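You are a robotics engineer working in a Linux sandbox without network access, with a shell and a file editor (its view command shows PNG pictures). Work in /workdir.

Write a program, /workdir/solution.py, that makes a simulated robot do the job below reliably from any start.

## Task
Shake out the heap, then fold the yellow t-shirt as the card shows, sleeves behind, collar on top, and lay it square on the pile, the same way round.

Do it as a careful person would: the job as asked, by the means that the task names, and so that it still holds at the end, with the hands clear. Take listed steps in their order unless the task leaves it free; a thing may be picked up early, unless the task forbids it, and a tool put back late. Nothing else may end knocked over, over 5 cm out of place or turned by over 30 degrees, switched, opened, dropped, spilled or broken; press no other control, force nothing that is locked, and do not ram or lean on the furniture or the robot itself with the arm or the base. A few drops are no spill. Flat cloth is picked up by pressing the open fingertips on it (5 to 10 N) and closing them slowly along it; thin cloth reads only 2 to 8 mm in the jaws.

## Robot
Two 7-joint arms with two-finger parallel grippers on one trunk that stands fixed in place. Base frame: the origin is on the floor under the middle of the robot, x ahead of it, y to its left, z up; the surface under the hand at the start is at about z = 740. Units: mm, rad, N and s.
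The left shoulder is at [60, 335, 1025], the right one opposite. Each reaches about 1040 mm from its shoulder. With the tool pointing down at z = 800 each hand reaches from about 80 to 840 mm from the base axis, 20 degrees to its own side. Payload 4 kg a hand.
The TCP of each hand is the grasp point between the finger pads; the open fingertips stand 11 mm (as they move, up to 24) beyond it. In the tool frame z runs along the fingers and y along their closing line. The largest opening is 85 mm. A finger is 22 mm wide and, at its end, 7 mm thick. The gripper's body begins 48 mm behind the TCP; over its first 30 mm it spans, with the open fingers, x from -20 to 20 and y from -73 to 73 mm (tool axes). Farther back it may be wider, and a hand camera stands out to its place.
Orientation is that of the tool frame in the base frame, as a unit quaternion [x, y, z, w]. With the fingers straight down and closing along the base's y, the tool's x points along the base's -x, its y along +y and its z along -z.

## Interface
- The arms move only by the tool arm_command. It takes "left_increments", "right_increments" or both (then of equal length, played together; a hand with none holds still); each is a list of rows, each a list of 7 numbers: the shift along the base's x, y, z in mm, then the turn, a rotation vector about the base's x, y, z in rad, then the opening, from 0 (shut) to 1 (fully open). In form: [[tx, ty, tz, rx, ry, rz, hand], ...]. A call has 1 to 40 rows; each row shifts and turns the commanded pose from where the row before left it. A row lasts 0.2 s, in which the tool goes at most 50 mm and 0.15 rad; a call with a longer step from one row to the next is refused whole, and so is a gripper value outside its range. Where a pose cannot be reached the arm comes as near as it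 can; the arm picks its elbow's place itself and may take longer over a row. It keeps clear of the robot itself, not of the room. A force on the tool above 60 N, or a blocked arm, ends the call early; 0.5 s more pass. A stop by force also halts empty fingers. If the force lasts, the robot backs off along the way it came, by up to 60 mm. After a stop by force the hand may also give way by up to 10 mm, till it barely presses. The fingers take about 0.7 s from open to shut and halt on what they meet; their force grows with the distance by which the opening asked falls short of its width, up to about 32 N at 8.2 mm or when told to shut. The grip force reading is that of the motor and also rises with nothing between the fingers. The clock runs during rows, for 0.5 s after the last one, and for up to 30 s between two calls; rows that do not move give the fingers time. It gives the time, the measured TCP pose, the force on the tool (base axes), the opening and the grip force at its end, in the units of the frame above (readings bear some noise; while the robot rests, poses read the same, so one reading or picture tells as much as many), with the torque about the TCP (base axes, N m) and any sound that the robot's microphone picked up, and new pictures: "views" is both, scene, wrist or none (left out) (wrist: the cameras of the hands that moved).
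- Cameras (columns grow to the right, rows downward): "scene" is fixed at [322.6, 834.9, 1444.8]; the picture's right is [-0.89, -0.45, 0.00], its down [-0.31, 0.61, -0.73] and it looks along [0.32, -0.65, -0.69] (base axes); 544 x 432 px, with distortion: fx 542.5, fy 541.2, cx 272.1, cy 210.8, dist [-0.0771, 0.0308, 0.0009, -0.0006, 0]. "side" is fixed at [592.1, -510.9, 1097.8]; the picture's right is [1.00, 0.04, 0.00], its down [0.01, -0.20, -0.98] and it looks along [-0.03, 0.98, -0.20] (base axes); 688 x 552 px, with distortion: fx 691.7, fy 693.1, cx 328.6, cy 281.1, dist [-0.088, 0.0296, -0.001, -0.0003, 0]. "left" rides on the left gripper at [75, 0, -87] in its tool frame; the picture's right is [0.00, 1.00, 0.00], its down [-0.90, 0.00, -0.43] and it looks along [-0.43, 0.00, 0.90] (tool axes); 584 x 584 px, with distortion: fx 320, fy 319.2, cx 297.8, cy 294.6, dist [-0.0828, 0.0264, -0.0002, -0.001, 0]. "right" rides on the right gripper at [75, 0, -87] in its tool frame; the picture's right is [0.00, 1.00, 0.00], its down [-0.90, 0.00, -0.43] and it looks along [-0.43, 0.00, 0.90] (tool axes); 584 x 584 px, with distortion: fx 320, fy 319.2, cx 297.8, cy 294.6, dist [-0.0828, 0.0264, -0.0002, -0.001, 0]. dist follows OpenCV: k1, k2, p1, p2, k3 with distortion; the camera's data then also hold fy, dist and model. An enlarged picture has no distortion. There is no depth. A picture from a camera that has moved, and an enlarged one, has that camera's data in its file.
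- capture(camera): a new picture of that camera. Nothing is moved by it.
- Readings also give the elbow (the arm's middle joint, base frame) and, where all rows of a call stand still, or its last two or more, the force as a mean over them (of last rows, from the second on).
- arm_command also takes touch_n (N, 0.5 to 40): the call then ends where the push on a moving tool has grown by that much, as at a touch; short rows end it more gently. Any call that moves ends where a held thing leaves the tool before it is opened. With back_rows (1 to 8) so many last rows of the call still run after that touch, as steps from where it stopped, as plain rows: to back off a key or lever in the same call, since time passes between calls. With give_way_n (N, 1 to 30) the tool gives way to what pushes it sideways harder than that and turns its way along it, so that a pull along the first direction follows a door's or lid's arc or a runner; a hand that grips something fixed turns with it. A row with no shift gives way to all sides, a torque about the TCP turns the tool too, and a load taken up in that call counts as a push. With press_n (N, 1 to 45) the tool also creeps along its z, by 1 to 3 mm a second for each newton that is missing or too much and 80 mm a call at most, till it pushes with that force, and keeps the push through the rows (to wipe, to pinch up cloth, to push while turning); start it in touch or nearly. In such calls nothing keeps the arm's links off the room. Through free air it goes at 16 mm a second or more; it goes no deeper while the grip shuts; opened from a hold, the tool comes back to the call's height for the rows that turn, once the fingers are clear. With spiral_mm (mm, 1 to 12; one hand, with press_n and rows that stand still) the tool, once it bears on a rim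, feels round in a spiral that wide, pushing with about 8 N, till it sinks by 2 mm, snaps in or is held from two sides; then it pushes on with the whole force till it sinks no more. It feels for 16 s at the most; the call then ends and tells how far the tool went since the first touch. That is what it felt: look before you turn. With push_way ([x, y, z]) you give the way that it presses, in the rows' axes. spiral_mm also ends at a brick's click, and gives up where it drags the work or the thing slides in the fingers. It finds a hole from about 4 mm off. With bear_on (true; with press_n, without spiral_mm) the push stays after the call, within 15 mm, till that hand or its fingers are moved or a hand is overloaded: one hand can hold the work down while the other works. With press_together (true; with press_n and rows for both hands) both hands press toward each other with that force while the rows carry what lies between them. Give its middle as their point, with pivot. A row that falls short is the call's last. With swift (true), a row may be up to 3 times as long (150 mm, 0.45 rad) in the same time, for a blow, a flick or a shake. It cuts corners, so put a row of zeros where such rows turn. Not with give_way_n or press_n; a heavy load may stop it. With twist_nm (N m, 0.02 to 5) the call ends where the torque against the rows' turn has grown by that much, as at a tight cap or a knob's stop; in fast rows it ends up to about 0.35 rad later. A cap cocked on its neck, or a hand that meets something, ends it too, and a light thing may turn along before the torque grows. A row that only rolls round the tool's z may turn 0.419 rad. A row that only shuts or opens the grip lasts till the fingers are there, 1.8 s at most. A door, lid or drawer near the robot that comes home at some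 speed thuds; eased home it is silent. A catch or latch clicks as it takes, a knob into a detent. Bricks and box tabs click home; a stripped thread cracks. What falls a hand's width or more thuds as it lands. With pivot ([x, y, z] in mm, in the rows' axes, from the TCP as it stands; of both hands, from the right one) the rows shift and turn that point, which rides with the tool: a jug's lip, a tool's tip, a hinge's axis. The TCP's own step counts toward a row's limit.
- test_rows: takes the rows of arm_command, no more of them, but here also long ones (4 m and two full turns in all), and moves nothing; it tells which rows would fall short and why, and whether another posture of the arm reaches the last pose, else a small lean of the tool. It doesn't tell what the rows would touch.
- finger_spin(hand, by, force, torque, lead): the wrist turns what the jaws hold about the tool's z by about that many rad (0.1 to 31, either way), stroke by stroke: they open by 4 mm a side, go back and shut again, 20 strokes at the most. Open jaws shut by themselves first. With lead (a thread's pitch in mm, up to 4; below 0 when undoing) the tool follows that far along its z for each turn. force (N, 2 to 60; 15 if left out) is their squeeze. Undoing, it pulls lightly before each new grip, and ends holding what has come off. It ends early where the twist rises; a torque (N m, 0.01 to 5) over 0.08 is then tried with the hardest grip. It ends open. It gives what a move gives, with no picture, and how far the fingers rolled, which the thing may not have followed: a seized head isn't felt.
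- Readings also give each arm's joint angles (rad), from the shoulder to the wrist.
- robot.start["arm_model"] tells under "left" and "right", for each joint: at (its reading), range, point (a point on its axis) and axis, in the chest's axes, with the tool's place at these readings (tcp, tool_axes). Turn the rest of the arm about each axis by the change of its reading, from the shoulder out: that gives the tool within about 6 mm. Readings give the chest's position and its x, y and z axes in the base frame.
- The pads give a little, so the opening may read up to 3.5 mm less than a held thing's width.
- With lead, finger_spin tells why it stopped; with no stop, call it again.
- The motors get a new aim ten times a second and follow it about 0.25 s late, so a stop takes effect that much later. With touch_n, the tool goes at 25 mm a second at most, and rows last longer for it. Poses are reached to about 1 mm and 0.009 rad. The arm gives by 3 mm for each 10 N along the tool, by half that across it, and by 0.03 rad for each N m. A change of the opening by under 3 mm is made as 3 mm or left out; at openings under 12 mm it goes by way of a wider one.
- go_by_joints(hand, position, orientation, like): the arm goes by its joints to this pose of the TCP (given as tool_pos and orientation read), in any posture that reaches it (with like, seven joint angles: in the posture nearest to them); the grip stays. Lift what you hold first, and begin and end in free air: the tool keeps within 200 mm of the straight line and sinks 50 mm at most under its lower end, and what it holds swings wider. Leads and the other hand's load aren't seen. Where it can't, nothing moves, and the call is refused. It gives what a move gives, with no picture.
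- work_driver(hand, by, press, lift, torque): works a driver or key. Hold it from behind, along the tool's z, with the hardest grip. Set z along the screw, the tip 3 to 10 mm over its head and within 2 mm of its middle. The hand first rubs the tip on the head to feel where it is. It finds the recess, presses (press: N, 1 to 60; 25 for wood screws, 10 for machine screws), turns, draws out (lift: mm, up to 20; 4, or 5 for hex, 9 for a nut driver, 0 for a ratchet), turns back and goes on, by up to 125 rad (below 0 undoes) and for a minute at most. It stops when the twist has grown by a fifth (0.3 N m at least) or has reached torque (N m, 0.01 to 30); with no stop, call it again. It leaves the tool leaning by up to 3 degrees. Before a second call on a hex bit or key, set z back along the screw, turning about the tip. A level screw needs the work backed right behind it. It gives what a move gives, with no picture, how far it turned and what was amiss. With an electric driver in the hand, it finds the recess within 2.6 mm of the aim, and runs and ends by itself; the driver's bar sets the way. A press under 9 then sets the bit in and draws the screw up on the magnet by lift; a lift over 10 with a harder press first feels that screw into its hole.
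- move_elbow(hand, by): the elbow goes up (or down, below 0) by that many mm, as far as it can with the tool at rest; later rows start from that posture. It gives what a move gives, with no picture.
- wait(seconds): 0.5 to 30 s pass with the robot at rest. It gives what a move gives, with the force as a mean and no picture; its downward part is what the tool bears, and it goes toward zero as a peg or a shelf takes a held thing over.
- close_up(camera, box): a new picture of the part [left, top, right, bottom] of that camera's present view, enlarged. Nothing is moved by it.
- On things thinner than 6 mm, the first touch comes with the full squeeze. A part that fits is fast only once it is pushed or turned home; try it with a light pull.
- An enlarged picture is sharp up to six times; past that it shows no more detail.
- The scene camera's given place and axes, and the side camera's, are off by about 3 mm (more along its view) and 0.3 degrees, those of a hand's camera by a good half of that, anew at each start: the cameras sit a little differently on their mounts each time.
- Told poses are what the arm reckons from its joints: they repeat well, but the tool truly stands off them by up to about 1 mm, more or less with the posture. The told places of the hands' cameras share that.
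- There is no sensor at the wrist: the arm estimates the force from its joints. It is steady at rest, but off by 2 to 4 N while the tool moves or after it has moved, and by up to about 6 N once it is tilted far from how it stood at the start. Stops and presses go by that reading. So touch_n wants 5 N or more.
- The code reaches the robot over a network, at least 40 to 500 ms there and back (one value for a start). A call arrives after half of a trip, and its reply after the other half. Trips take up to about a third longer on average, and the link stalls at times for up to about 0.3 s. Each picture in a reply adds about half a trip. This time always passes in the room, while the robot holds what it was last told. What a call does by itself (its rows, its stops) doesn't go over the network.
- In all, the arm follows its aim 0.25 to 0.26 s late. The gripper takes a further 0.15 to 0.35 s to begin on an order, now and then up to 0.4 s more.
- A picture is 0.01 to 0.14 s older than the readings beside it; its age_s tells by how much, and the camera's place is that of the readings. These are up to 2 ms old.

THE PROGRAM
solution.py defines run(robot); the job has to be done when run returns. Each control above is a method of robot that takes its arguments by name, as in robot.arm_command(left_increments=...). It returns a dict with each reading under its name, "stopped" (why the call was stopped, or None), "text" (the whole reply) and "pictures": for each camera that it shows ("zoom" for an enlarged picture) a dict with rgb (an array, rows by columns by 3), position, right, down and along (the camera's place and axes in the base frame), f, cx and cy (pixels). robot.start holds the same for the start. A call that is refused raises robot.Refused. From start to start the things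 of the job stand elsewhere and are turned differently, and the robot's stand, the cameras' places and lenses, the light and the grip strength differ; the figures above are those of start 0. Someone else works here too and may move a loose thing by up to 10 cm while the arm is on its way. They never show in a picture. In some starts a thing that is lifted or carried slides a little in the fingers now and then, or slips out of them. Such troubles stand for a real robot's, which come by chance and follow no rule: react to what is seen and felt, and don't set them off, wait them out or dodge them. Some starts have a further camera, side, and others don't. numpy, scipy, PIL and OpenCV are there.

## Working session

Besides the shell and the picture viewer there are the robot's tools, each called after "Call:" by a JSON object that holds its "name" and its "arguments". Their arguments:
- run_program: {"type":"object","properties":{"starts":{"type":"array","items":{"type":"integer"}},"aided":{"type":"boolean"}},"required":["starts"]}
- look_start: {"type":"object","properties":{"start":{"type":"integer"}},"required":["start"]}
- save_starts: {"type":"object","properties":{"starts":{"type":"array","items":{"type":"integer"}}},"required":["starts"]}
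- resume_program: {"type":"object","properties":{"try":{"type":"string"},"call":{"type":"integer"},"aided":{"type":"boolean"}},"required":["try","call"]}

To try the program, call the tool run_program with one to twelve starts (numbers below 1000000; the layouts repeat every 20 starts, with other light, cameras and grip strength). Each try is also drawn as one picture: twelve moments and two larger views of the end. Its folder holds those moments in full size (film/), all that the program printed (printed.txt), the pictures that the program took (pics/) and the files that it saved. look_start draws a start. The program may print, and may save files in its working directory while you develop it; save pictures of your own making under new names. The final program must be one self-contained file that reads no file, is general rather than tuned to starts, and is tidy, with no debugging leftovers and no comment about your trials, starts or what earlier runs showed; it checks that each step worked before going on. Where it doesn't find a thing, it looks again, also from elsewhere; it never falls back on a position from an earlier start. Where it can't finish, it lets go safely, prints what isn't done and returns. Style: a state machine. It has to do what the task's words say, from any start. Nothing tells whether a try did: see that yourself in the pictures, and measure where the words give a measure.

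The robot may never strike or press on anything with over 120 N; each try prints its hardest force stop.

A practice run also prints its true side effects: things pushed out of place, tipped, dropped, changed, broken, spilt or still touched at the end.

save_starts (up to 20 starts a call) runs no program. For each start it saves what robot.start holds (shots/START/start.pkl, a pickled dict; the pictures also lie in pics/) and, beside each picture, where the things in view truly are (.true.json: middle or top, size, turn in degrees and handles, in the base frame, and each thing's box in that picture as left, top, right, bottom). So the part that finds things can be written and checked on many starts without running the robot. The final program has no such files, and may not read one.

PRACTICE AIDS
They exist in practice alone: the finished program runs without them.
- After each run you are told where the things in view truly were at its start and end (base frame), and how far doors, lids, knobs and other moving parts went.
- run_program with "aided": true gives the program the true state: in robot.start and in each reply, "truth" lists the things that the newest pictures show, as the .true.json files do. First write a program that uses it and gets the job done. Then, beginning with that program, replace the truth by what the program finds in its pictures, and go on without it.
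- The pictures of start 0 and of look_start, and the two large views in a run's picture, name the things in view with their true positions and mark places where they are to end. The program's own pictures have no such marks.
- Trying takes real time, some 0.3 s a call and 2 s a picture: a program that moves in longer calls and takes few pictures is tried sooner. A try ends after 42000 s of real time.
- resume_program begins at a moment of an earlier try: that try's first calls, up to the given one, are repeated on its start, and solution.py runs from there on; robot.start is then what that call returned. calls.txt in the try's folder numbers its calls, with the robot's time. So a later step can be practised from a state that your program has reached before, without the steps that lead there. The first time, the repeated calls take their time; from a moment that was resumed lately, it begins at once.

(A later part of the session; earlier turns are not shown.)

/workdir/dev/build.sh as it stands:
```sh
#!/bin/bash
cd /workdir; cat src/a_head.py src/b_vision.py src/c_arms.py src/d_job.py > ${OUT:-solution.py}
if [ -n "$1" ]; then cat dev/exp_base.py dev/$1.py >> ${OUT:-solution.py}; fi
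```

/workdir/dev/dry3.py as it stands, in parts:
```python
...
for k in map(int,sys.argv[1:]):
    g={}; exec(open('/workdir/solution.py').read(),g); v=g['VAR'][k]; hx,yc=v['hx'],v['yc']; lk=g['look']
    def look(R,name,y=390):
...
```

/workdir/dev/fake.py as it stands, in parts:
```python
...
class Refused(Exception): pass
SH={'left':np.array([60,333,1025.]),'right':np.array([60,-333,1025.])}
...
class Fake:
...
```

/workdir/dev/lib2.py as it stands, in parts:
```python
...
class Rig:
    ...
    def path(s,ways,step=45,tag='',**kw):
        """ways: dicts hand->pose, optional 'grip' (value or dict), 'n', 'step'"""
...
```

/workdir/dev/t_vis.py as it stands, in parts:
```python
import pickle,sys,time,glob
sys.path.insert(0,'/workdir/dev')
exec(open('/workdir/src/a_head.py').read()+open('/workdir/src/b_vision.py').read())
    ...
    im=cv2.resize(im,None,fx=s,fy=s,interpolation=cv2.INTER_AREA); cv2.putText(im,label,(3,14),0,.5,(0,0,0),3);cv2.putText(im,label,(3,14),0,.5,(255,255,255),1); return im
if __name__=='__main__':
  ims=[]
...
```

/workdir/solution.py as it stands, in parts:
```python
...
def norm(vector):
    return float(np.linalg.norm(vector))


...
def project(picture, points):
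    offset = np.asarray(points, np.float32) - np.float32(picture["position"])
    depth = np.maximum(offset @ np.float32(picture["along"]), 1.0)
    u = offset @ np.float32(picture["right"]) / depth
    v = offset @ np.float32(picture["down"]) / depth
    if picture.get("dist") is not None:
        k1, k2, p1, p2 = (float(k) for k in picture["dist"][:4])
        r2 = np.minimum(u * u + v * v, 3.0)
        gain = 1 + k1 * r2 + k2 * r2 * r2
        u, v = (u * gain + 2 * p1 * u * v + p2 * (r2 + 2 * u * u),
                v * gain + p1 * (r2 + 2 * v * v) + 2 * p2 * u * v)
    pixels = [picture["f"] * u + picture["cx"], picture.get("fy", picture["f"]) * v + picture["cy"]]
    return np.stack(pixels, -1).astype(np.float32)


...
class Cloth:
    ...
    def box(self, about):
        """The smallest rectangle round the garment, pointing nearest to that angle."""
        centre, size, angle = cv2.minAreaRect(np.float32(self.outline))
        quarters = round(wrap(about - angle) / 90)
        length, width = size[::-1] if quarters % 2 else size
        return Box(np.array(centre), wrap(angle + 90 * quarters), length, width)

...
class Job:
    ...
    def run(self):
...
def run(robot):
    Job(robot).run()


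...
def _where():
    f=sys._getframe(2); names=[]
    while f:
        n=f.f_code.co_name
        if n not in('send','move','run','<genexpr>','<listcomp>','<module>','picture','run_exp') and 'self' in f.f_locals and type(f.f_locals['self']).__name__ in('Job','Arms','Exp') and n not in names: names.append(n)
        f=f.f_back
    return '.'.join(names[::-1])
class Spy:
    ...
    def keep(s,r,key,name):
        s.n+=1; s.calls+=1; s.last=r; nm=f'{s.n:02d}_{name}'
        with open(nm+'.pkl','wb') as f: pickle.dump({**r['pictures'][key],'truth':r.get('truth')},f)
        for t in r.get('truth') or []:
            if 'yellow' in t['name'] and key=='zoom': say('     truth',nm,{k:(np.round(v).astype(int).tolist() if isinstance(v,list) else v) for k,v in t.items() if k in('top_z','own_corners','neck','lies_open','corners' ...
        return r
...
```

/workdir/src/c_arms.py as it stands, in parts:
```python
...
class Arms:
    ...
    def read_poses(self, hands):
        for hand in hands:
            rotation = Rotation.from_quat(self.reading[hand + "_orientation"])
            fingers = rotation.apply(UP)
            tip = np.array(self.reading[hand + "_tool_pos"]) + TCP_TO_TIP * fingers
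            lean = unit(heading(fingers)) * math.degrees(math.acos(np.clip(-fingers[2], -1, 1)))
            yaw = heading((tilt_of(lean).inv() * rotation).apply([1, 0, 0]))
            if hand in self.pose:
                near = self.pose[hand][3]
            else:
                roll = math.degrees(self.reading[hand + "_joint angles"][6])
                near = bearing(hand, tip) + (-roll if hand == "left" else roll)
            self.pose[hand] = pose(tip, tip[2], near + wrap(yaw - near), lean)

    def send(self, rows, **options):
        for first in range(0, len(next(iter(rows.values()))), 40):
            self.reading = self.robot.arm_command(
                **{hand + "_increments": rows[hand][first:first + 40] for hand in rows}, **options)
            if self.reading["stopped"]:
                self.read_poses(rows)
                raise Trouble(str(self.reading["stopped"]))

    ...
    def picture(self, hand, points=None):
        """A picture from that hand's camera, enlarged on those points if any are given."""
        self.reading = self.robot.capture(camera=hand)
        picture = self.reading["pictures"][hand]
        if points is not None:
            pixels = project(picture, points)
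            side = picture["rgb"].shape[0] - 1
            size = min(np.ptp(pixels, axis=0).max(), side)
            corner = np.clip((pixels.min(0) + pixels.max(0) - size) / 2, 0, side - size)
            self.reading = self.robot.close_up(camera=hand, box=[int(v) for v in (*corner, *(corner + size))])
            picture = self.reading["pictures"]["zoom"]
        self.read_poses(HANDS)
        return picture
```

```bash
cd /workdir && cat > dev/fake2.py <<'EOF'
# dry run with a scripted flat-fold shirt and synthetic pictures
import sys,os,pickle,json,copy,math,numpy as np,cv2
sys.path.insert(0,'/workdir/dev')
from fake import *
CARD={0:((769,564),(846,149)),1:((835,615),(705,215)),2:((862,600),(862,180)),3:((815,620),(750,205)),4:((742,530),(790,115)),5:((850,585),(785,175)),6:((797,565),(785,145)),7:((840,605),(730,220)),8:((860,600),(797,185)),9:((790,540),(800,120)),10:((805,595),(750,180)),11:((758,600),(800,190)),12:((813,545),(830,125)),13:((850,630),(722,225)),14:((795,650),(800,235)),15:((790,585),(775,170)),16:((825,520),(830,105)),17:((760,560),(820,145)),18:((745,540),(850,130)),19:((705,575),(800,160))}
HALF=[(0,55),(17,90),(30,150),(92,245),(160,205),(178,160),(440,160)]
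SHIRT=np.array(HALF+[(u,-v) for u,v in HALF[::-1]]+[(12,0)],float)
U=lambda a:np.array([math.cos(math.radians(a)),math.sin(math.radians(a))])
def clip(P,o,n):
    out=[]
    for a,b in zip(P,np.roll(P,-1,0)):
        da,db=(a-o)@n,(b-o)@n
        if da>=0: out.append(a)
        if da*db<0: out.append(a+(b-a)*da/(da-db))
    return np.array(out)
class Fake2(Fake):
    def __init__(s,k,verbose=False):
        Fake.__init__(s,k); s.k=k; s.st['stopped']=None; T=s.start['truth']
        b=[t for t in T if 'blue' in t['name']][0]; s.pile=(np.array(b['centre'][:2]),b['yaw']+90)
        y=[t for t in T if 'yellow' in t['name']][0]; c=np.array(y['own_corners'])[2:,:2]; e=(c[0]-c[1])/np.linalg.norm(c[0]-c[1]); n=np.array([-e[1],e[0]]); m=c.mean(0)
        s.polys=[np.array([c[0]+22*e+12*n,m+30*e+80*n,m-30*e+80*n,c[1]-22*e+12*n,c[1]-22*e-12*n,m-80*n,c[0]+22*e-12*n])]
        s.neck=None; s.z=742; s.held={}; s.phase=0; s.A=k in(0,2,3,4,7,8,12,14,15); s.face_up=not s.A; s.maxz=0
    def tip(s,h): return np.array(s.st[h+'_tool_pos'])+22*Rot.from_quat(s.st[h+'_orientation']).apply([0,0,1.])
    def place(s,hem,ang,cut=0):
        a,l=U(ang),U(ang+90); P=hem+np.outer(SHIRT[:,0]-440,a)+np.outer(SHIRT[:,1],l)
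        s.polys=[clip(P,hem-a*(440-cut),a)] if cut else [P]
        return a,l
    def arm_command(s,**kw):
        before={h:s.tip(h) for h in SH}
        if 'press_n' in kw:
            for h in SH:
                if h+'_increments' in kw: s.held[h]=s.tip(h)[:2]; s.w=85*kw[h+'_increments'][0][6]
        rel=[h for h in s.held if h+'_increments' in kw and 'press_n' not in kw and kw[h+'_increments'][0][6]>0]
        if rel:
            A=np.mean([s.held[h] for h in rel],0); B=np.mean([before[h][:2] for h in rel],0)
            if len(rel)==2: d=before['left'][:2]-before['right'][:2]; ang=math.degrees(math.atan2(d[1],d[0]))-90
            if s.phase==0:
                a,l=s.place(B+U(ang)*235,ang,150); s.neck=(B+U(ang)*(235-160),ang) if s.A else None
                if s.A: s.neck=(B+U(ang)*(235-130),ang)
            elif s.phase==1: s.place(B+U(ang)*26,ang); s.neck=None
            elif s.phase in(2,3,4):
                n=(B-A)/np.linalg.norm(B-A); o=(A+B)/2
                if s.phase==4: o=o+n*s.w/4+n*s.w/4
                new=[]
                for P in s.polys:
                    k_,f=clip(P,o,n),clip(P,o,-n)
                    if len(k_): new.append(k_)
                    if len(f): new.append(f-2*np.outer((f-o)@n,n))
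                s.polys=new
            else:
                a,l=U(ang),U(ang+90); c=B-a*37+a*110; s.polys=[np.array([c+a*i*110+l*j*90 for i,j in((1,1),(1,-1),(-1,-1),(-1,1))])]; s.z=812; s.neck=(c+a*125,ang)
            s.phase+=1; s.held={}
        st=Fake.arm_command(s,**kw); st['stopped']=None; return st
    def cam(s,h):
        q=Rot.from_quat(s.st[h+'_orientation']); p=np.array(s.st[h+'_tool_pos'])
        return dict(position=p+q.apply([75,0,-87]),right=q.apply([0,1,0.]),down=q.apply([-.9027,0,-.4303]),along=q.apply([-.4303,0,.9027]),f=320.,cx=292.,cy=292.)
    def render(s,c):
        im=np.zeros((584,584,3),np.uint8); im[:]=(90,90,95)
        def px(P,z):
            d=np.column_stack([P,np.broadcast_to(z,len(P))])-c['position']; w=np.maximum(d@c['along'],30)
            return np.int32(np.stack([c['f']*(d@c['right'])/w+c['cx'],c['f']*(d@c['down'])/w+c['cy']],-1)*16)
        fill=lambda P,z,col:cv2.fillPoly(im,[px(np.array(P,float),z)],col,cv2.LINE_AA,4)
        def arc(o,ang,z,col): cv2.polylines(im,[px(np.array([o+60*U(ang+t) for t in range(100,261,5)]),z)],False,col,1,cv2.LINE_AA,4)
        fill([(347,-500),(347,1000),(950,1000),(950,-500)],740,(150,105,65))
        a,b=np.array(CARD[s.k],float); fill([a,b,b+[20,0],a+[20,0]],np.array([740,740,860,860]),(225,225,220))
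        o,ang=s.pile; R=lambda L,W:[o+U(ang)*i*L/2+U(ang+90)*j*W/2 for i,j in((1,1),(1,-1),(-1,-1),(-1,1))]
        fill(R(240,240),754,(120,120,120)); fill(R(218,182),796,(60,90,170)); arc(o+U(ang)*120,ang,796,(35,55,110))
        for P in s.polys: fill(P,s.z,(220,190,50))
        if s.neck: arc(*s.neck,s.z,(160,135,35))
        return {**c,'rgb':np.clip(im+np.random.randn(584,584,3)*2,0,255).astype(np.uint8)}
    def capture(s,camera):
        if camera not in SH: raise Refused('no')
        return {**s.st,'pictures':{camera:s.render(s.cam(camera))}}
    def close_up(s,camera,box):
        assert 0<=box[0]<box[2]<=584 and 0<=box[1]<box[3]<=584,box
        c=s.cam(camera); g=584/(box[2]-box[0]); c.update(f=c['f']*g,cx=(c['cx']-box[0])*g,cy=(c['cy']-box[1])*g)
        return {**s.st,'pictures':{'zoom':s.render(c)}}
if __name__=='__main__':
    src=open('/workdir/solution.py').read()
    for k in map(int,sys.argv[1:]):
        d=f'/tmp/dry/{k}'; os.system(f'rm -rf {d}; mkdir -p {d}'); os.chdir(d); g={'__name__':'sol'}
        import types; m=types.ModuleType('sol'); sys.modules['sol']=m; exec(compile(src,'solution.py','exec'),m.__dict__)
        print('==',k); f=Fake2(k); m.run(f); print('   time',round(f.st['time_s']),'calls',f.n,'pile',f.pile)
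        if os.path.exists('log.txt'):
            L=open('log.txt').read().split('\n')
            for i,l in enumerate(L):
                if 'WARN' in l: print('  ',L[i-1][:L[i-1].find('t=')],l.strip())
EOF
python3 - <<'EOF'
import re
p='/workdir/src/c_arms.py'; s=open(p).read()
s=s.replace('''            self.reading = self.robot.close_up(camera=hand, box=[int(v) for v in (*corner, *(corner + size))])
            picture = self.reading["pictures"]["zoom"]
''','''            box = [int(v) for v in (*corner, *(corner + size))]
            picture = self.robot.close_up(camera=hand, box=box)["pictures"]["zoom"]
''')
open(p,'w').write(s)
EOF
dev/build.sh exp5; time python3 dev/fake2.py 2 5; cat /tmp/dry/2/log.txt
```

```text
== 2
The shirt lies on the pile, 183 by 222 mm, 0 mm along and 0 mm across from its middle, turned by -0 degrees; neckline 1.00.
   time 120 calls 52 pile (array([613.,  -4.]), 10.0)
   [spread.pinch] #30  > WARN {'gap': (15, 'upper', 'fore', 9, 14)}
   [turn_over] #80  > WARN {'left sing': np.float64(0.1), 'left j7': -174}
   [turn_over.let_go] #81  > WARN {'left sing': np.float64(0.2), 'right sing': np.float64(0.18), 'right j7': -179, 'left j7': 178}
== 5
The shirt lies on the pile, 183 by 222 mm, -9 mm along and -0 mm across from its middle, turned by -0 degrees; neckline 0.89.
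   time 123 calls 51 pile (array([559.,  -3.]), 3.0)
   [spread.pinch] #29  > WARN {'gap': (-39, 'vis', 'fore', 10, 15), 'left sing': np.float64(0.05)}
   [spread.pinch] #30  > WARN {'left sing': np.float64(0.05), 'gap': (-35, 'vis', 'fore', 0, 7)}
   [spread] #31  > WARN {'left sing': np.float64(0.07), 'gap': (-35, 'vis', 'fore', 0, 19)}
   [fold_hem] #57  > WARN {'gap': (11, 'wrist', 'cam', 11, 12)}
   [fold_hem.let_go] #58  > WARN {'gap': (11, 'wrist', 'cam', 6, 7)}
   [turn_over] #79  > WARN {'left sing': np.float64(0.04), 'right sing': np.float64(0.07), 'right j7': 176}
   [turn_over.let_go] #80  > WARN {'right sing': np.float64(0.03), 'left sing': np.float64(0.15), 'left j7': 177}
   [inspect] #81  > WARN {'right sing': np.float64(0.12)}
2 {'SIDE_SKEW': 0, 'SIDE_OVER': 0}
[survey] #1 t=5 real=0 l:[492, 400, 1200] F[0, 0, 0] w85.0 g0 r:[400, -80, 1050] F[0, 0, 0] w85.0 g0
[survey.find_pile] #3 t=7 real=0 r:[400, -80, 1120] F[0, 0, 0] w85.0 g0
[survey.find_pile.view_pile] #5 t=8 real=0 r:[545, -135, 1130] F[0, 0, 0] w85.0 g0
     truth 04_survey_rightzoom {'corners': [[668, 395, 742], [499, 539, 744], [468, 490, 744], [617, 322, 748]], 'top_z': 851.0, 'own_corners': [[490, 434, 741], [562, 443, 741], [618, 341, 741], [514, 516, 741]], 'lies_open': 0.2, 'neck': [653, 417, 745]}
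     truth 04_survey_rightzoom {'corners': [[668, 395, 742], [499, 539, 744], [468, 490, 744], [617, 322, 748]], 'top_z': 851.0, 'own_corners': [[490, 434, 741], [562, 443, 741], [618, 341, 741], [514, 516, 741]], 'lies_open': 0.2, 'neck': [653, 417, 745]}
[survey.find_pile.view_pile] #8 t=9 real=0 r:[545, -5, 1130] F[0, 0, 0] w85.0 g0
     truth 06_survey_rightzoom {'corners': [[668, 395, 742], [499, 539, 744], [468, 490, 744], [617, 322, 748]], 'top_z': 851.0, 'own_corners': [[490, 434, 741], [562, 443, 741], [618, 341, 741], [514, 516, 741]], 'lies_open': 0.2, 'neck': [653, 417, 745]}
     truth 06_survey_rightzoom {'corners': [[668, 395, 742], [499, 539, 744], [468, 490, 744], [617, 322, 748]], 'top_z': 851.0, 'own_corners': [[490, 434, 741], [562, 443, 741], [618, 341, 741], [514, 516, 741]], 'lies_open': 0.2, 'neck': [653, 417, 745]}
     pile ([613, -4], 10.0, 219, 184) 796.0 edge 343.0 place ([801, 299], -16.0)
[assess.look] #11 t=11 real=1 l:[492, 390, 1200] F[0, 0, 0] w85.0 g0 r:[400, -80, 1050] F[0, 0, 0] w85.0 g0
     truth 09_assess_leftzoom {'corners': [[668, 395, 742], [499, 539, 744], [468, 490, 744], [617, 322, 748]], 'top_z': 851.0, 'own_corners': [[490, 434, 741], [562, 443, 741], [618, 341, 741], [514, 516, 741]], 'lies_open': 0.2, 'neck': [653, 417, 745]}
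     truth 09_assess_leftzoom {'corners': [[668, 395, 742], [499, 539, 744], [468, 490, 744], [617, 322, 748]], 'top_z': 851.0, 'own_corners': [[490, 434, 741], [562, 443, 741], [618, 341, 741], [514, 516, 741]], 'lies_open': 0.2, 'neck': [653, 417, 745]}
     assess SHAKE hem None face_up False top None laid None
[shake.pinch] #15 t=15 real=1 l:[506, 515, 746] F[0, 0, 0] w50.0 g0 r:[626, 342, 753] F[0, 0, 0] w50.0 g0
[shake.pinch] #16 t=17 real=1 l:[506, 515, 746] F[0, 0, 0] w3.0 g0 r:[626, 342, 753] F[0, 0, 0] w3.0 g0
[shake] #17 t=20 real=1 l:[520, 515, 1130] F[0, 0, 0] w3.0 g0 r:[520, 245, 1130] F[0, 0, 0] w3.0 g0
[shake] #18 t=20 real=1 l:[520, 532, 1130] F[0, 0, 0] w3.0 g0 r:[520, 228, 1130] F[0, 0, 0] w3.0 g0
[shake] #19 t=21 real=1 l:[520, 550, 1130] F[0, 0, 0] w3.0 g0 r:[520, 210, 1130] F[0, 0, 0] w3.0 g0
[shake] #20 t=22 real=1 l:[520, 567, 1130] F[0, 0, 0] w3.0 g0 r:[520, 193, 1130] F[0, 0, 0] w3.0 g0
[shake] #21 t=22 real=1 l:[520, 585, 1130] F[0, 0, 0] w3.0 g0 r:[520, 175, 1130] F[0, 0, 0] w3.0 g0
[shake] #22 t=23 real=1 l:[520, 585, 1130] F[0, 0, 0] w3.0 g0 r:[520, 175, 1130] F[0, 0, 0] w3.0 g0
[shake.shake_between] #23 t=25 real=1 l:[520, 585, 1130] F[0, 0, 0] w3.0 g0 r:[520, 175, 1130] F[0, 0, 0] w3.0 g0
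[shake] #24 t=30 real=1 l:[690, 500, 780] F[0, 0, 0] w3.0 g0 r:[380, 500, 780] F[0, 0, 0] w3.0 g0
[shake.let_go] #25 t=32 real=1 l:[690, 500, 880] F[0, 0, 0] w60.0 g0 r:[380, 500, 880] F[0, 0, 0] w60.0 g0
[assess.look] #26 t=35 real=1 l:[492, 390, 1200] F[0, 0, 0] w85.0 g0 r:[400, -80, 1050] F[0, 0, 0] w85.0 g0
     truth 12_assess_leftzoom {'corners': [[668, 395, 742], [499, 539, 744], [468, 490, 744], [617, 322, 748]], 'top_z': 851.0, 'own_corners': [[490, 434, 741], [562, 443, 741], [618, 341, 741], [514, 516, 741]], 'lies_open': 0.2, 'neck': [653, 417, 745]}
     truth 12_assess_leftzoom {'corners': [[668, 395, 742], [499, 539, 744], [468, 490, 744], [617, 322, 748]], 'top_z': 851.0, 'own_corners': [[490, 434, 741], [562, 443, 741], [618, 341, 741], [514, 516, 741]], 'lies_open': 0.2, 'neck': [653, 417, 745]}
     assess SPREAD hem ([533, 264], 270.0) face_up False top None laid None
[spread.pinch] #30 t=38 real=1 l:[674, 274, 749] F[0, 0, 0] w32.0 g0 r:[396, 274, 749] F[0, 0, 0] w32.0 g0
     > WARN {'gap': (15, 'upper', 'fore', 9, 14)}
[spread.pinch] #31 t=40 real=1 l:[674, 274, 749] F[0, 0, 0] w3.0 g0 r:[396, 274, 749] F[0, 0, 0] w3.0 g0
[spread] #32 t=44 real=1 l:[480, 507, 1220] F[0, 0, 0] w3.0 g0 r:[480, 233, 1220] F[0, 0, 0] w3.0 g0
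[spread.shake_between] #33 t=46 real=1 l:[480, 507, 1220] F[0, 0, 0] w3.0 g0 r:[480, 233, 1220] F[0, 0, 0] w3.0 g0
[spread] #34 t=50 real=1 l:[814, 439, 757] F[0, 0, 0] w3.0 g0 r:[738, 174, 757] F[0, 0, 0] w3.0 g0
[spread.let_go] #35 t=52 real=1 l:[814, 439, 857] F[0, 0, 0] w32.0 g0 r:[738, 174, 857] F[0, 0, 0] w32.0 g0
[assess.look] #36 t=55 real=1 l:[492, 390, 1200] F[0, 0, 0] w85.0 g0 r:[400, -80, 1050] F[0, 0, 0] w85.0 g0
     truth 15_assess_leftzoom {'corners': [[668, 395, 742], [499, 539, 744], [468, 490, 744], [617, 322, 748]], 'top_z': 851.0, 'own_corners': [[490, 434, 741], [562, 443, 741], [618, 341, 741], [514, 516, 741]], 'lies_open': 0.2, 'neck': [653, 417, 745]}
     truth 15_assess_leftzoom {'corners': [[668, 395, 742], [499, 539, 744], [468, 490, 744], [617, 322, 748]], 'top_z': 851.0, 'own_corners': [[490, 434, 741], [562, 443, 741], [618, 341, 741], [514, 516, 741]], 'lies_open': 0.2, 'neck': [653, 417, 745]}
     assess FOLD_SIDES hem ([800, 302], 346.7) face_up False top ([377, 422], -16.1) laid [378.         420.64021828]
     side -1 92.0 top ([377, 422], -16.1) [[-170, -229, -233, -209, -162, -161, -161, -161, -161, -161], [170, 231, 231, 207, 161, 161, 161, 161, 161, 161]]
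[fold_sides.fold_side.pinch] #40 t=58 real=2 l:[405, 171, 749] F[0, 0, 0] w32.0 g0
[fold_sides.fold_side.pinch] #41 t=60 real=2 l:[405, 171, 749] F[0, 0, 0] w3.0 g0
[fold_sides.fold_side] #42 t=62 real=2 l:[481, 435, 758] F[0, 0, 0] w3.0 g0
[fold_sides.fold_side.let_go] #43 t=64 real=2 l:[489, 462, 858] F[0, 0, 0] w32.0 g0
[fold_sides.look] #44 t=66 real=2 l:[492, 390, 1200] F[0, 0, 0] w85.0 g0 r:[400, -80, 1050] F[0, 0, 0] w85.0 g0
     truth 18_fold_sides_leftzoom {'corners': [[668, 395, 742], [499, 539, 744], [468, 490, 744], [617, 322, 748]], 'top_z': 851.0, 'own_corners': [[490, 434, 741], [562, 443, 741], [618, 341, 741], [514, 516, 741]], 'lies_open': 0.2, 'neck': [653, 417, 745]}
     truth 18_fold_sides_leftzoom {'corners': [[668, 395, 742], [499, 539, 744], [468, 490, 744], [617, 322, 748]], 'top_z': 851.0, 'own_corners': [[490, 434, 741], [562, 443, 741], [618, 341, 741], [514, 516, 741]], 'lies_open': 0.2, 'neck': [653, 417, 745]}
     side 1 87.0 top ([377, 422], -16.1) [[-97, -97, -97, -97, -97, -97, -97, -97, -97, -97], [169, 229, 231, 207, 161, 161, 161, 161, 161, 161]]
[fold_sides.fold_side.pinch] #48 t=70 real=2 l:[534, 618, 749] F[0, 0, 0] w32.0 g0
[fold_sides.fold_side.pinch] #49 t=72 real=2 l:[534, 618, 749] F[0, 0, 0] w3.0 g0
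[fold_sides.fold_side] #50 t=74 real=2 l:[456, 346, 758] F[0, 0, 0] w3.0 g0
[fold_sides.fold_side.let_go] #51 t=76 real=2 l:[448, 319, 858] F[0, 0, 0] w32.0 g0
[fold_sides.look] #52 t=78 real=2 l:[492, 390, 1200] F[0, 0, 0] w85.0 g0 r:[400, -80, 1050] F[0, 0, 0] w85.0 g0
     truth 21_fold_sides_leftzoom {'corners': [[668, 395, 742], [499, 539, 744], [468, 490, 744], [617, 322, 748]], 'top_z': 851.0, 'own_corners': [[490, 434, 741], [562, 443, 741], [618, 341, 741], [514, 516, 741]], 'lies_open': 0.2, 'neck': [653, 417, 745]}
     truth 21_fold_sides_leftzoom {'corners': [[668, 395, 742], [499, 539, 744], [468, 490, 744], [617, 322, 748]], 'top_z': 851.0, 'own_corners': [[490, 434, 741], [562, 443, 741], [618, 341, 741], [514, 516, 741]], 'lies_open': 0.2, 'neck': [653, 417, 745]}
     strip top ([377, 422], -16.1) [[-97, -97, -97, -97, -97, -97, -97, -97, -97, -97], [93, 92, 92, 92, 92, 92, 92, 92, 92, 92]]
[fold_hem.pinch] #56 t=82 real=2 l:[807, 364, 755] F[0, 0, 0] w36.0 g0 r:[770, 236, 758] F[0, 0, 0] w36.0 g0
[fold_hem.pinch] #57 t=84 real=2 l:[807, 364, 755] F[0, 0, 0] w3.0 g0 r:[770, 236, 758] F[0, 0, 0] w3.0 g0
[fold_hem] #58 t=87 real=2 l:[459, 464, 762] F[0, 0, 0] w3.0 g0 r:[422, 338, 762] F[0, 0, 0] w3.0 g0
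[fold_hem.let_go] #59 t=89 real=2 l:[426, 474, 862] F[0, 0, 0] w36.0 g0 r:[390, 347, 862] F[0, 0, 0] w36.0 g0
[fold_hem.look] #60 t=92 real=2 l:[424, 389, 1130] F[0, 0, 0] w85.0 g0 r:[400, -80, 1050] F[0, 0, 0] w85.0 g0
     truth 24_fold_hem_leftzoom {'corners': [[668, 395, 742], [499, 539, 744], [468, 490, 744], [617, 322, 748]], 'top_z': 851.0, 'own_corners': [[490, 434, 741], [562, 443, 741], [618, 341, 741], [514, 516, 741]], 'lies_open': 0.2, 'neck': [653, 417, 745]}
     truth 24_fold_hem_leftzoom {'corners': [[668, 395, 742], [499, 539, 744], [468, 490, 744], [617, 322, 748]], 'top_z': 851.0, 'own_corners': [[490, 434, 741], [562, 443, 741], [618, 341, 741], [514, 516, 741]], 'lies_open': 0.2, 'neck': [653, 417, 745]}
     packet ([488, 387], -16.2, 225, 185)
[fold_hem.stereo] #64 t=92 real=2 l:[424, 479, 1130] F[0, 0, 0] w85.0 g0
     truth 26_fold_hem_leftzoom {'corners': [[668, 395, 742], [499, 539, 744], [468, 490, 744], [617, 322, 748]], 'top_z': 851.0, 'own_corners': [[490, 434, 741], [562, 443, 741], [618, 341, 741], [514, 516, 741]], 'lies_open': 0.2, 'neck': [653, 417, 745]}
     truth 26_fold_hem_leftzoom {'corners': [[668, 395, 742], [499, 539, 744], [468, 490, 744], [617, 322, 748]], 'top_z': 851.0, 'own_corners': [[490, 434, 741], [562, 443, 741], [618, 341, 741], [514, 516, 741]], 'lies_open': 0.2, 'neck': [653, 417, 745]}
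[turn_over.find_pile] #67 t=94 real=2 r:[400, -80, 1120] F[0, 0, 0] w85.0 g0
[turn_over.find_pile.view_pile] #69 t=95 real=2 r:[542, -136, 1130] F[0, 0, 0] w85.0 g0
     truth 29_turn_over_rightzoom {'corners': [[668, 395, 742], [499, 539, 744], [468, 490, 744], [617, 322, 748]], 'top_z': 851.0, 'own_corners': [[490, 434, 741], [562, 443, 741], [618, 341, 741], [514, 516, 741]], 'lies_open': 0.2, 'neck': [653, 417, 745]}
     truth 29_turn_over_rightzoom {'corners': [[668, 395, 742], [499, 539, 744], [468, 490, 744], [617, 322, 748]], 'top_z': 851.0, 'own_corners': [[490, 434, 741], [562, 443, 741], [618, 341, 741], [514, 516, 741]], 'lies_open': 0.2, 'neck': [653, 417, 745]}
[turn_over.find_pile.view_pile] #72 t=97 real=2 r:[542, -6, 1130] F[0, 0, 0] w85.0 g0
     truth 31_turn_over_rightzoom {'corners': [[668, 395, 742], [499, 539, 744], [468, 490, 744], [617, 322, 748]], 'top_z': 851.0, 'own_corners': [[490, 434, 741], [562, 443, 741], [618, 341, 741], [514, 516, 741]], 'lies_open': 0.2, 'neck': [653, 417, 745]}
     truth 31_turn_over_rightzoom {'corners': [[668, 395, 742], [499, 539, 744], [468, 490, 744], [617, 322, 748]], 'top_z': 851.0, 'own_corners': [[490, 434, 741], [562, 443, 741], [618, 341, 741], [514, 516, 741]], 'lies_open': 0.2, 'neck': [653, 417, 745]}
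[turn_over] #75 t=98 real=2 r:[400, -80, 1050] F[0, 0, 0] w85.0 g0
[turn_over.pinch] #76 t=102 real=2 l:[599, 422, 757] F[0, 0, 0] w46.0 g0 r:[564, 298, 758] F[0, 0, 0] w46.0 g0
[turn_over.pinch] #77 t=104 real=2 l:[599, 422, 757] F[0, 0, 0] w3.0 g0 r:[564, 298, 758] F[0, 0, 0] w3.0 g0
[turn_over] #78 t=109 real=2 l:[731, 82, 1019] F[0, 0, 0] w3.0 g0 r:[753, -44, 1019] F[0, 0, 0] w3.0 g0
     pile ([613, -4], 10.0, 219, 185) 796.0
[turn_over] #80 t=112 real=3 l:[530, 47, 816] F[0, 0, 0] w3.0 g0 r:[552, -80, 816] F[0, 0, 0] w3.0 g0
     > WARN {'left sing': np.float64(0.1), 'left j7': -174}
[turn_over.let_go] #81 t=114 real=3 l:[512, 43, 928] F[0, 0, 0] w46.0 g0 r:[535, -83, 928] F[0, 0, 0] w46.0 g0
     > WARN {'left sing': np.float64(0.2), 'right sing': np.float64(0.18), 'right j7': -179, 'left j7': 178}
[inspect] #82 t=116 real=3 l:[450, 420, 1050] F[0, 0, 0] w85.0 g0
[inspect.view_pile] #83 t=119 real=3 r:[555, -4, 1130] F[0, 0, 0] w85.0 g0
     truth 34_inspect_rightzoom {'corners': [[668, 395, 742], [499, 539, 744], [468, 490, 744], [617, 322, 748]], 'top_z': 851.0, 'own_corners': [[490, 434, 741], [562, 443, 741], [618, 341, 741], [514, 516, 741]], 'lies_open': 0.2, 'neck': [653, 417, 745]}
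     truth 34_inspect_rightzoom {'corners': [[668, 395, 742], [499, 539, 744], [468, 490, 744], [617, 322, 748]], 'top_z': 851.0, 'own_corners': [[490, 434, 741], [562, 443, 741], [618, 341, 741], [514, 516, 741]], 'lies_open': 0.2, 'neck': [653, 417, 745]}
[inspect.view_pile] #86 t=120 real=3 r:[555, -94, 1130] F[0, 0, 0] w85.0 g0
     truth 36_inspect_rightzoom {'corners': [[668, 395, 742], [499, 539, 744], [468, 490, 744], [617, 322, 748]], 'top_z': 851.0, 'own_corners': [[490, 434, 741], [562, 443, 741], [618, 341, 741], [514, 516, 741]], 'lies_open': 0.2, 'neck': [653, 417, 745]}
     truth 36_inspect_rightzoom {'corners': [[668, 395, 742], [499, 539, 744], [468, 490, 744], [617, 322, 748]], 'top_z': 851.0, 'own_corners': [[490, 434, 741], [562, 443, 741], [618, 341, 741], [514, 516, 741]], 'lies_open': 0.2, 'neck': [653, 417, 745]}
real	0m5.996s
user	0m5.863s
sys	0m0.524s
```

```bash
cd /workdir && grep -h -B1 -E "! off|     > " runs/004_start*/log.txt | grep -v "^--" | cut -c1-230 | grep -E "! off|     > " | sed -E 's/[0-9.-]+/N/g' | cut -c1-150 | sort | uniq -c | sort -rn | head -20; grep -h -B2 "! off" runs/004_start*/log.txt | cut -c1-220 | head -60
```

```text
     29      ! off right N N [N, N, N, N, N, N, N] [N, N, N]
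      4      ! off left N N [N, N, N, N, N, N, N] [N, N, N]
      1      > stopped in row N (right hand): the held thing left the tool; the commanded pose is now the measured one
     tension 340 0.1
[spread] t=22.0 real=1080 l:[519.6, 569.9, 1147.9] F[1.7, -0.9, -1.3] w6.5 g7.5 r:[514.4, 181.9, 1142.5] F[1.8, -0.2, 0.2] w2.9 g31.9
     ! off right 8.3 0.01 [0.925, 0.712, 0.278, 0.579, -0.216, 1.51, 0.838] [230.9, -113.0, 1342.1]
--
[fold] t=82.6 real=3438 l:[413.2, 379.8, 776.3] F[1.3, -0.8, 0.4] w3.2 g6.1 r:[719.1, 277.7, 767.5] F[2.1, 0.9, 1.9] w4.4 g5.0
[release] t=85.9 real=3519 l:[413.4, 404.6, 871.6] F[0.0, -0.2, -1.6] w40.1 g0.0 r:[718.1, 291.4, 870.0] F[3.2, 1.9, 1.9] w40.5 g0.0
     ! off right 8.5 0.01 [0.513, 1.319, -0.239, 0.51, -0.628, 0.738, 1.326] [416.9, -134.9, 1131.1]
--
[fold] t=104.7 real=3834 l:[717.7, 405.9, 771.8] F[-2.7, 2.0, 1.9] w4.0 g11.2 r:[396.4, 356.3, 773.9] F[4.0, 1.3, 2.1] w3.2 g31.5
[release] t=108.8 real=3948 l:[718.6, 379.6, 863.7] F[0.8, 0.7, -0.4] w40.1 g0.1 r:[395.3, 340.5, 876.3] F[3.1, 1.3, 0.4] w40.1 g0.0
     ! off left 8.3 0.02 [0.349, 0.897, 0.253, 1.328, 0.651, 0.834, -1.421] [372.0, 221.9, 1286.2]
     ! off right 9.6 0.01 [1.159, 0.84, 0.12, 1.323, -0.286, 0.394, 0.689] [190.0, -44.9, 1305.1]
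--
[fold] t=126.8 real=4392 l:[376.5, 414.1, 782.9] F[1.0, -2.8, 0.2] w4.8 g31.7 r:[375.9, 292.0, 781.3] F[2.7, -0.7, 1.2] w5.5 g4.5
[release] t=129.5 real=4479 l:[351.9, 414.5, 883.0] F[-0.7, -1.4, -0.2] w44.1 g0.1 r:[350.0, 291.4, 879.4] F[2.1, 0.6, 0.8] w44.8 g0.1
     ! off right 9.7 0.01 [1.288, 0.853, 0.412, 1.185, -0.529, 0.913, 0.616] [155.2, -26.2, 1300.0]
--
     truth packet {'centre': [446, 354, 758], 'corners': [[535, 280, 761], [529, 429, 748], [329, 401, 742], [349, 279, 762]], 'top_z': 795.0, 'own_corners': [[361, 421, 763], [356, 276, 770], [432, 366, 749], [424, 373,
[clamp] t=140.9 real=4706 l:[345.3, 421.9, 759.9] F[-26.8, 1.6, -0.8] w18.8 g28.3 r:[339.9, 274.6, 762.2] F[-18.5, -1.9, 1.0] w6.1 g23.8
     ! off left 18.7 0.04 [-1.183, 0.81, -0.337, 2.412, -1.381, 0.363, 0.742] [168.8, 613.0, 1315.9]
     ! off right 24.2 0.04 [1.278, 0.913, 0.127, 1.777, -0.234, -0.227, 0.597] [162.0, -11.9, 1280.9]
[carry] t=146.4 real=4970 l:[401.9, 44.5, 1034.0] F[-1.1, -0.4, -0.9] w3.2 g13.4 r:[407.4, -96.9, 1037.5] F[1.2, 1.1, 0.7] w2.5 g13.3
     ! off left 13.8 0.04 [0.588, 0.211, 0.093, 1.71, -0.325, 1.066, -1.894] [136.9, 284.9, 1435.8]
     ! off right 24.8 0.05 [0.213, 0.157, -0.194, 1.778, -0.29, 1.045, 1.248] [124.0, -322.0, 1440.8]
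--
[pinch] t=18.0 real=676 l:[514.6, 518.7, 767.0] F[-3.1, -0.5, 8.1] w4.4 g33.6 r:[618.7, 330.3, 766.1] F[-0.7, 0.9, 6.9] w4.8 g9.2
[lift] t=21.0 real=898 l:[518.9, 530.7, 1148.8] F[-0.8, -0.5, 0.9] w4.4 g33.3 r:[514.0, 220.5, 1142.1] F[1.9, 0.7, -0.1] w4.4 g8.0
     ! off right 8.2 0.01 [0.998, 0.74, 0.419, 0.567, -0.34, 1.44, 0.841] [219.8, -93.0, 1334.0]
--
[pinch] t=17.7 real=752 l:[514.1, 516.5, 768.4] F[-1.2, -1.7, 7.0] w5.9 g11.3 r:[617.0, 328.0, 764.8] F[-3.0, -1.3, 7.2] w2.8 g28.7
[lift] t=20.7 real=1006 l:[519.5, 530.5, 1148.2] F[-0.8, 1.3, -1.5] w4.8 g29.2 r:[515.3, 221.2, 1142.0] F[-0.9, 0.5, -0.1] w2.8 g28.9
     ! off right 8.2 0.01 [0.958, 0.744, 0.279, 0.548, -0.222, 1.438, 0.792] [229.0, -98.9, 1334.0]
--
[lay far] t=67.9 real=3205 l:[761.9, 507.4, 769.8] F[-1.6, 0.4, 2.1] w3.1 g28.8 r:[762.6, 229.9, 768.2] F[-2.1, 0.7, 2.1] w2.8 g6.1
[release] t=71.6 real=3289 l:[761.7, 508.2, 875.5] F[-0.7, 0.1, 0.3] w40.3 g0.0 r:[761.0, 228.4, 866.8] F[-0.7, 2.3, 0.5] w39.5 g0.1
     ! off right 9.9 0.01 [0.695, 1.215, 0.086, 0.557, -0.096, 0.696, 0.881] [367.1, -81.9, 1171.0]
--
[pinch] t=153.4 real=4623 l:[778.2, 434.3, 770.0] F[1.1, 0.6, 6.7] w5.3 g28.9 r:[770.8, 307.1, 764.2] F[-1.8, 1.9, 7.6] w5.9 g22.3
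[fold] t=157.4 real=4849 l:[426.2, 435.6, 784.2] F[1.7, -0.8, 1.9] w5.3 g28.3 r:[424.6, 311.1, 780.7] F[0.6, 0.3, -0.7] w5.9 g22.2
     ! off right 8.5 0.01 [1.077, 1.087, 0.187, 0.967, -0.377, 0.843, 0.255] [242.1, -4.1, 1219.1]
--
[pinch] t=176.4 real=5440 l:[412.3, 456.1, 772.3] F[0.5, -0.9, 9.1] w7.6 g6.3 r:[415.2, 317.3, 769.3] F[1.9, -0.8, 8.8] w8.1 g28.3
[carry] t=182.5 real=5667 l:[376.2, 56.3, 999.2] F[-1.0, 0.2, 0.1] w7.3 g5.0 r:[385.7, -86.7, 992.0] F[0.5, -0.6, -0.3] w7.6 g28.1
     ! off right 11.8 0.01 [0.449, 0.218, 0.035, 1.843, -0.351, 1.016, 1.396] [145.1, -295.1, 1436.1]
--
[pinch] t=17.0 real=770 l:[513.4, 514.3, 768.1] F[-6.2, -0.4, 7.2] w6.9 g9.3 r:[620.2, 327.2, 765.0] F[1.2, 2.7, 6.5] w4.3 g2.5
[lift] t=20.6 real=1060 l:[520.3, 529.6, 1148.6] F[-2.1, -1.5, -1.8] w6.0 g8.5 r:[513.5, 220.2, 1141.6] F[0.2, 2.8, -1.1] w4.3 g2.2
     ! off right 8.8 0.01 [1.0, 0.735, 0.403, 0.579, -0.319, 1.428, 0.834] [218.1, -93.9, 1334.9]
--
[spread] t=25.1 real=1372 l:[519.1, 610.0, 1148.6] F[-1.9, 1.2, -2.9] w6.0 g8.4 r:[515.4, 146.2, 1151.2] F[1.3, 2.4, -0.6] w0.0 g17.2
     > stopped in row 1 (right hand): the held thing left the tool; the commanded pose is now the measured one
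     ! off left 3.5 0.0 [-0.316, 0.613, 0.62, 0.73, -0.356, 1.869, -0.841] [291.0, 411.9, 1366.9]
     ! off right 0.7 0.01 [0.902, 0.731, 0.386, 0.492, -0.304, 1.669, 0.892] [239.9, -111.9, 1336.0]
--
[pinch] t=120.2 real=4190 l:[710.4, 407.1, 770.7] F[0.3, 0.4, 7.1] w4.1 g44.6 r:[699.5, 275.5, 766.8] F[-1.4, -0.4, 6.6] w4.1 g8.1
[fold] t=123.3 real=4319 l:[430.2, 423.9, 786.7] F[0.1, -1.2, 3.3] w4.1 g44.7 r:[419.3, 301.6, 781.4] F[-0.3, -0.7, 0.4] w3.5 g7.1
     ! off right 8.2 0.02 [1.187, 1.084, 0.456, 1.037, -0.698, 0.885, 0.833] [206.0, 13.9, 1218.9]
--
[pinch] t=17.3 real=693 l:[513.3, 514.8, 767.7] F[-2.2, 0.4, 7.4] w4.8 g39.8 r:[618.4, 327.6, 765.4] F[-1.2, 1.0, 6.4] w3.6 g4.3
[lift] t=20.4 real=945 l:[518.6, 530.8, 1148.4] F[1.4, 1.6, 0.6] w4.8 g40.0 r:[513.4, 220.5, 1140.2] F[-0.3, -0.8, -1.5] w3.6 g4.3
```

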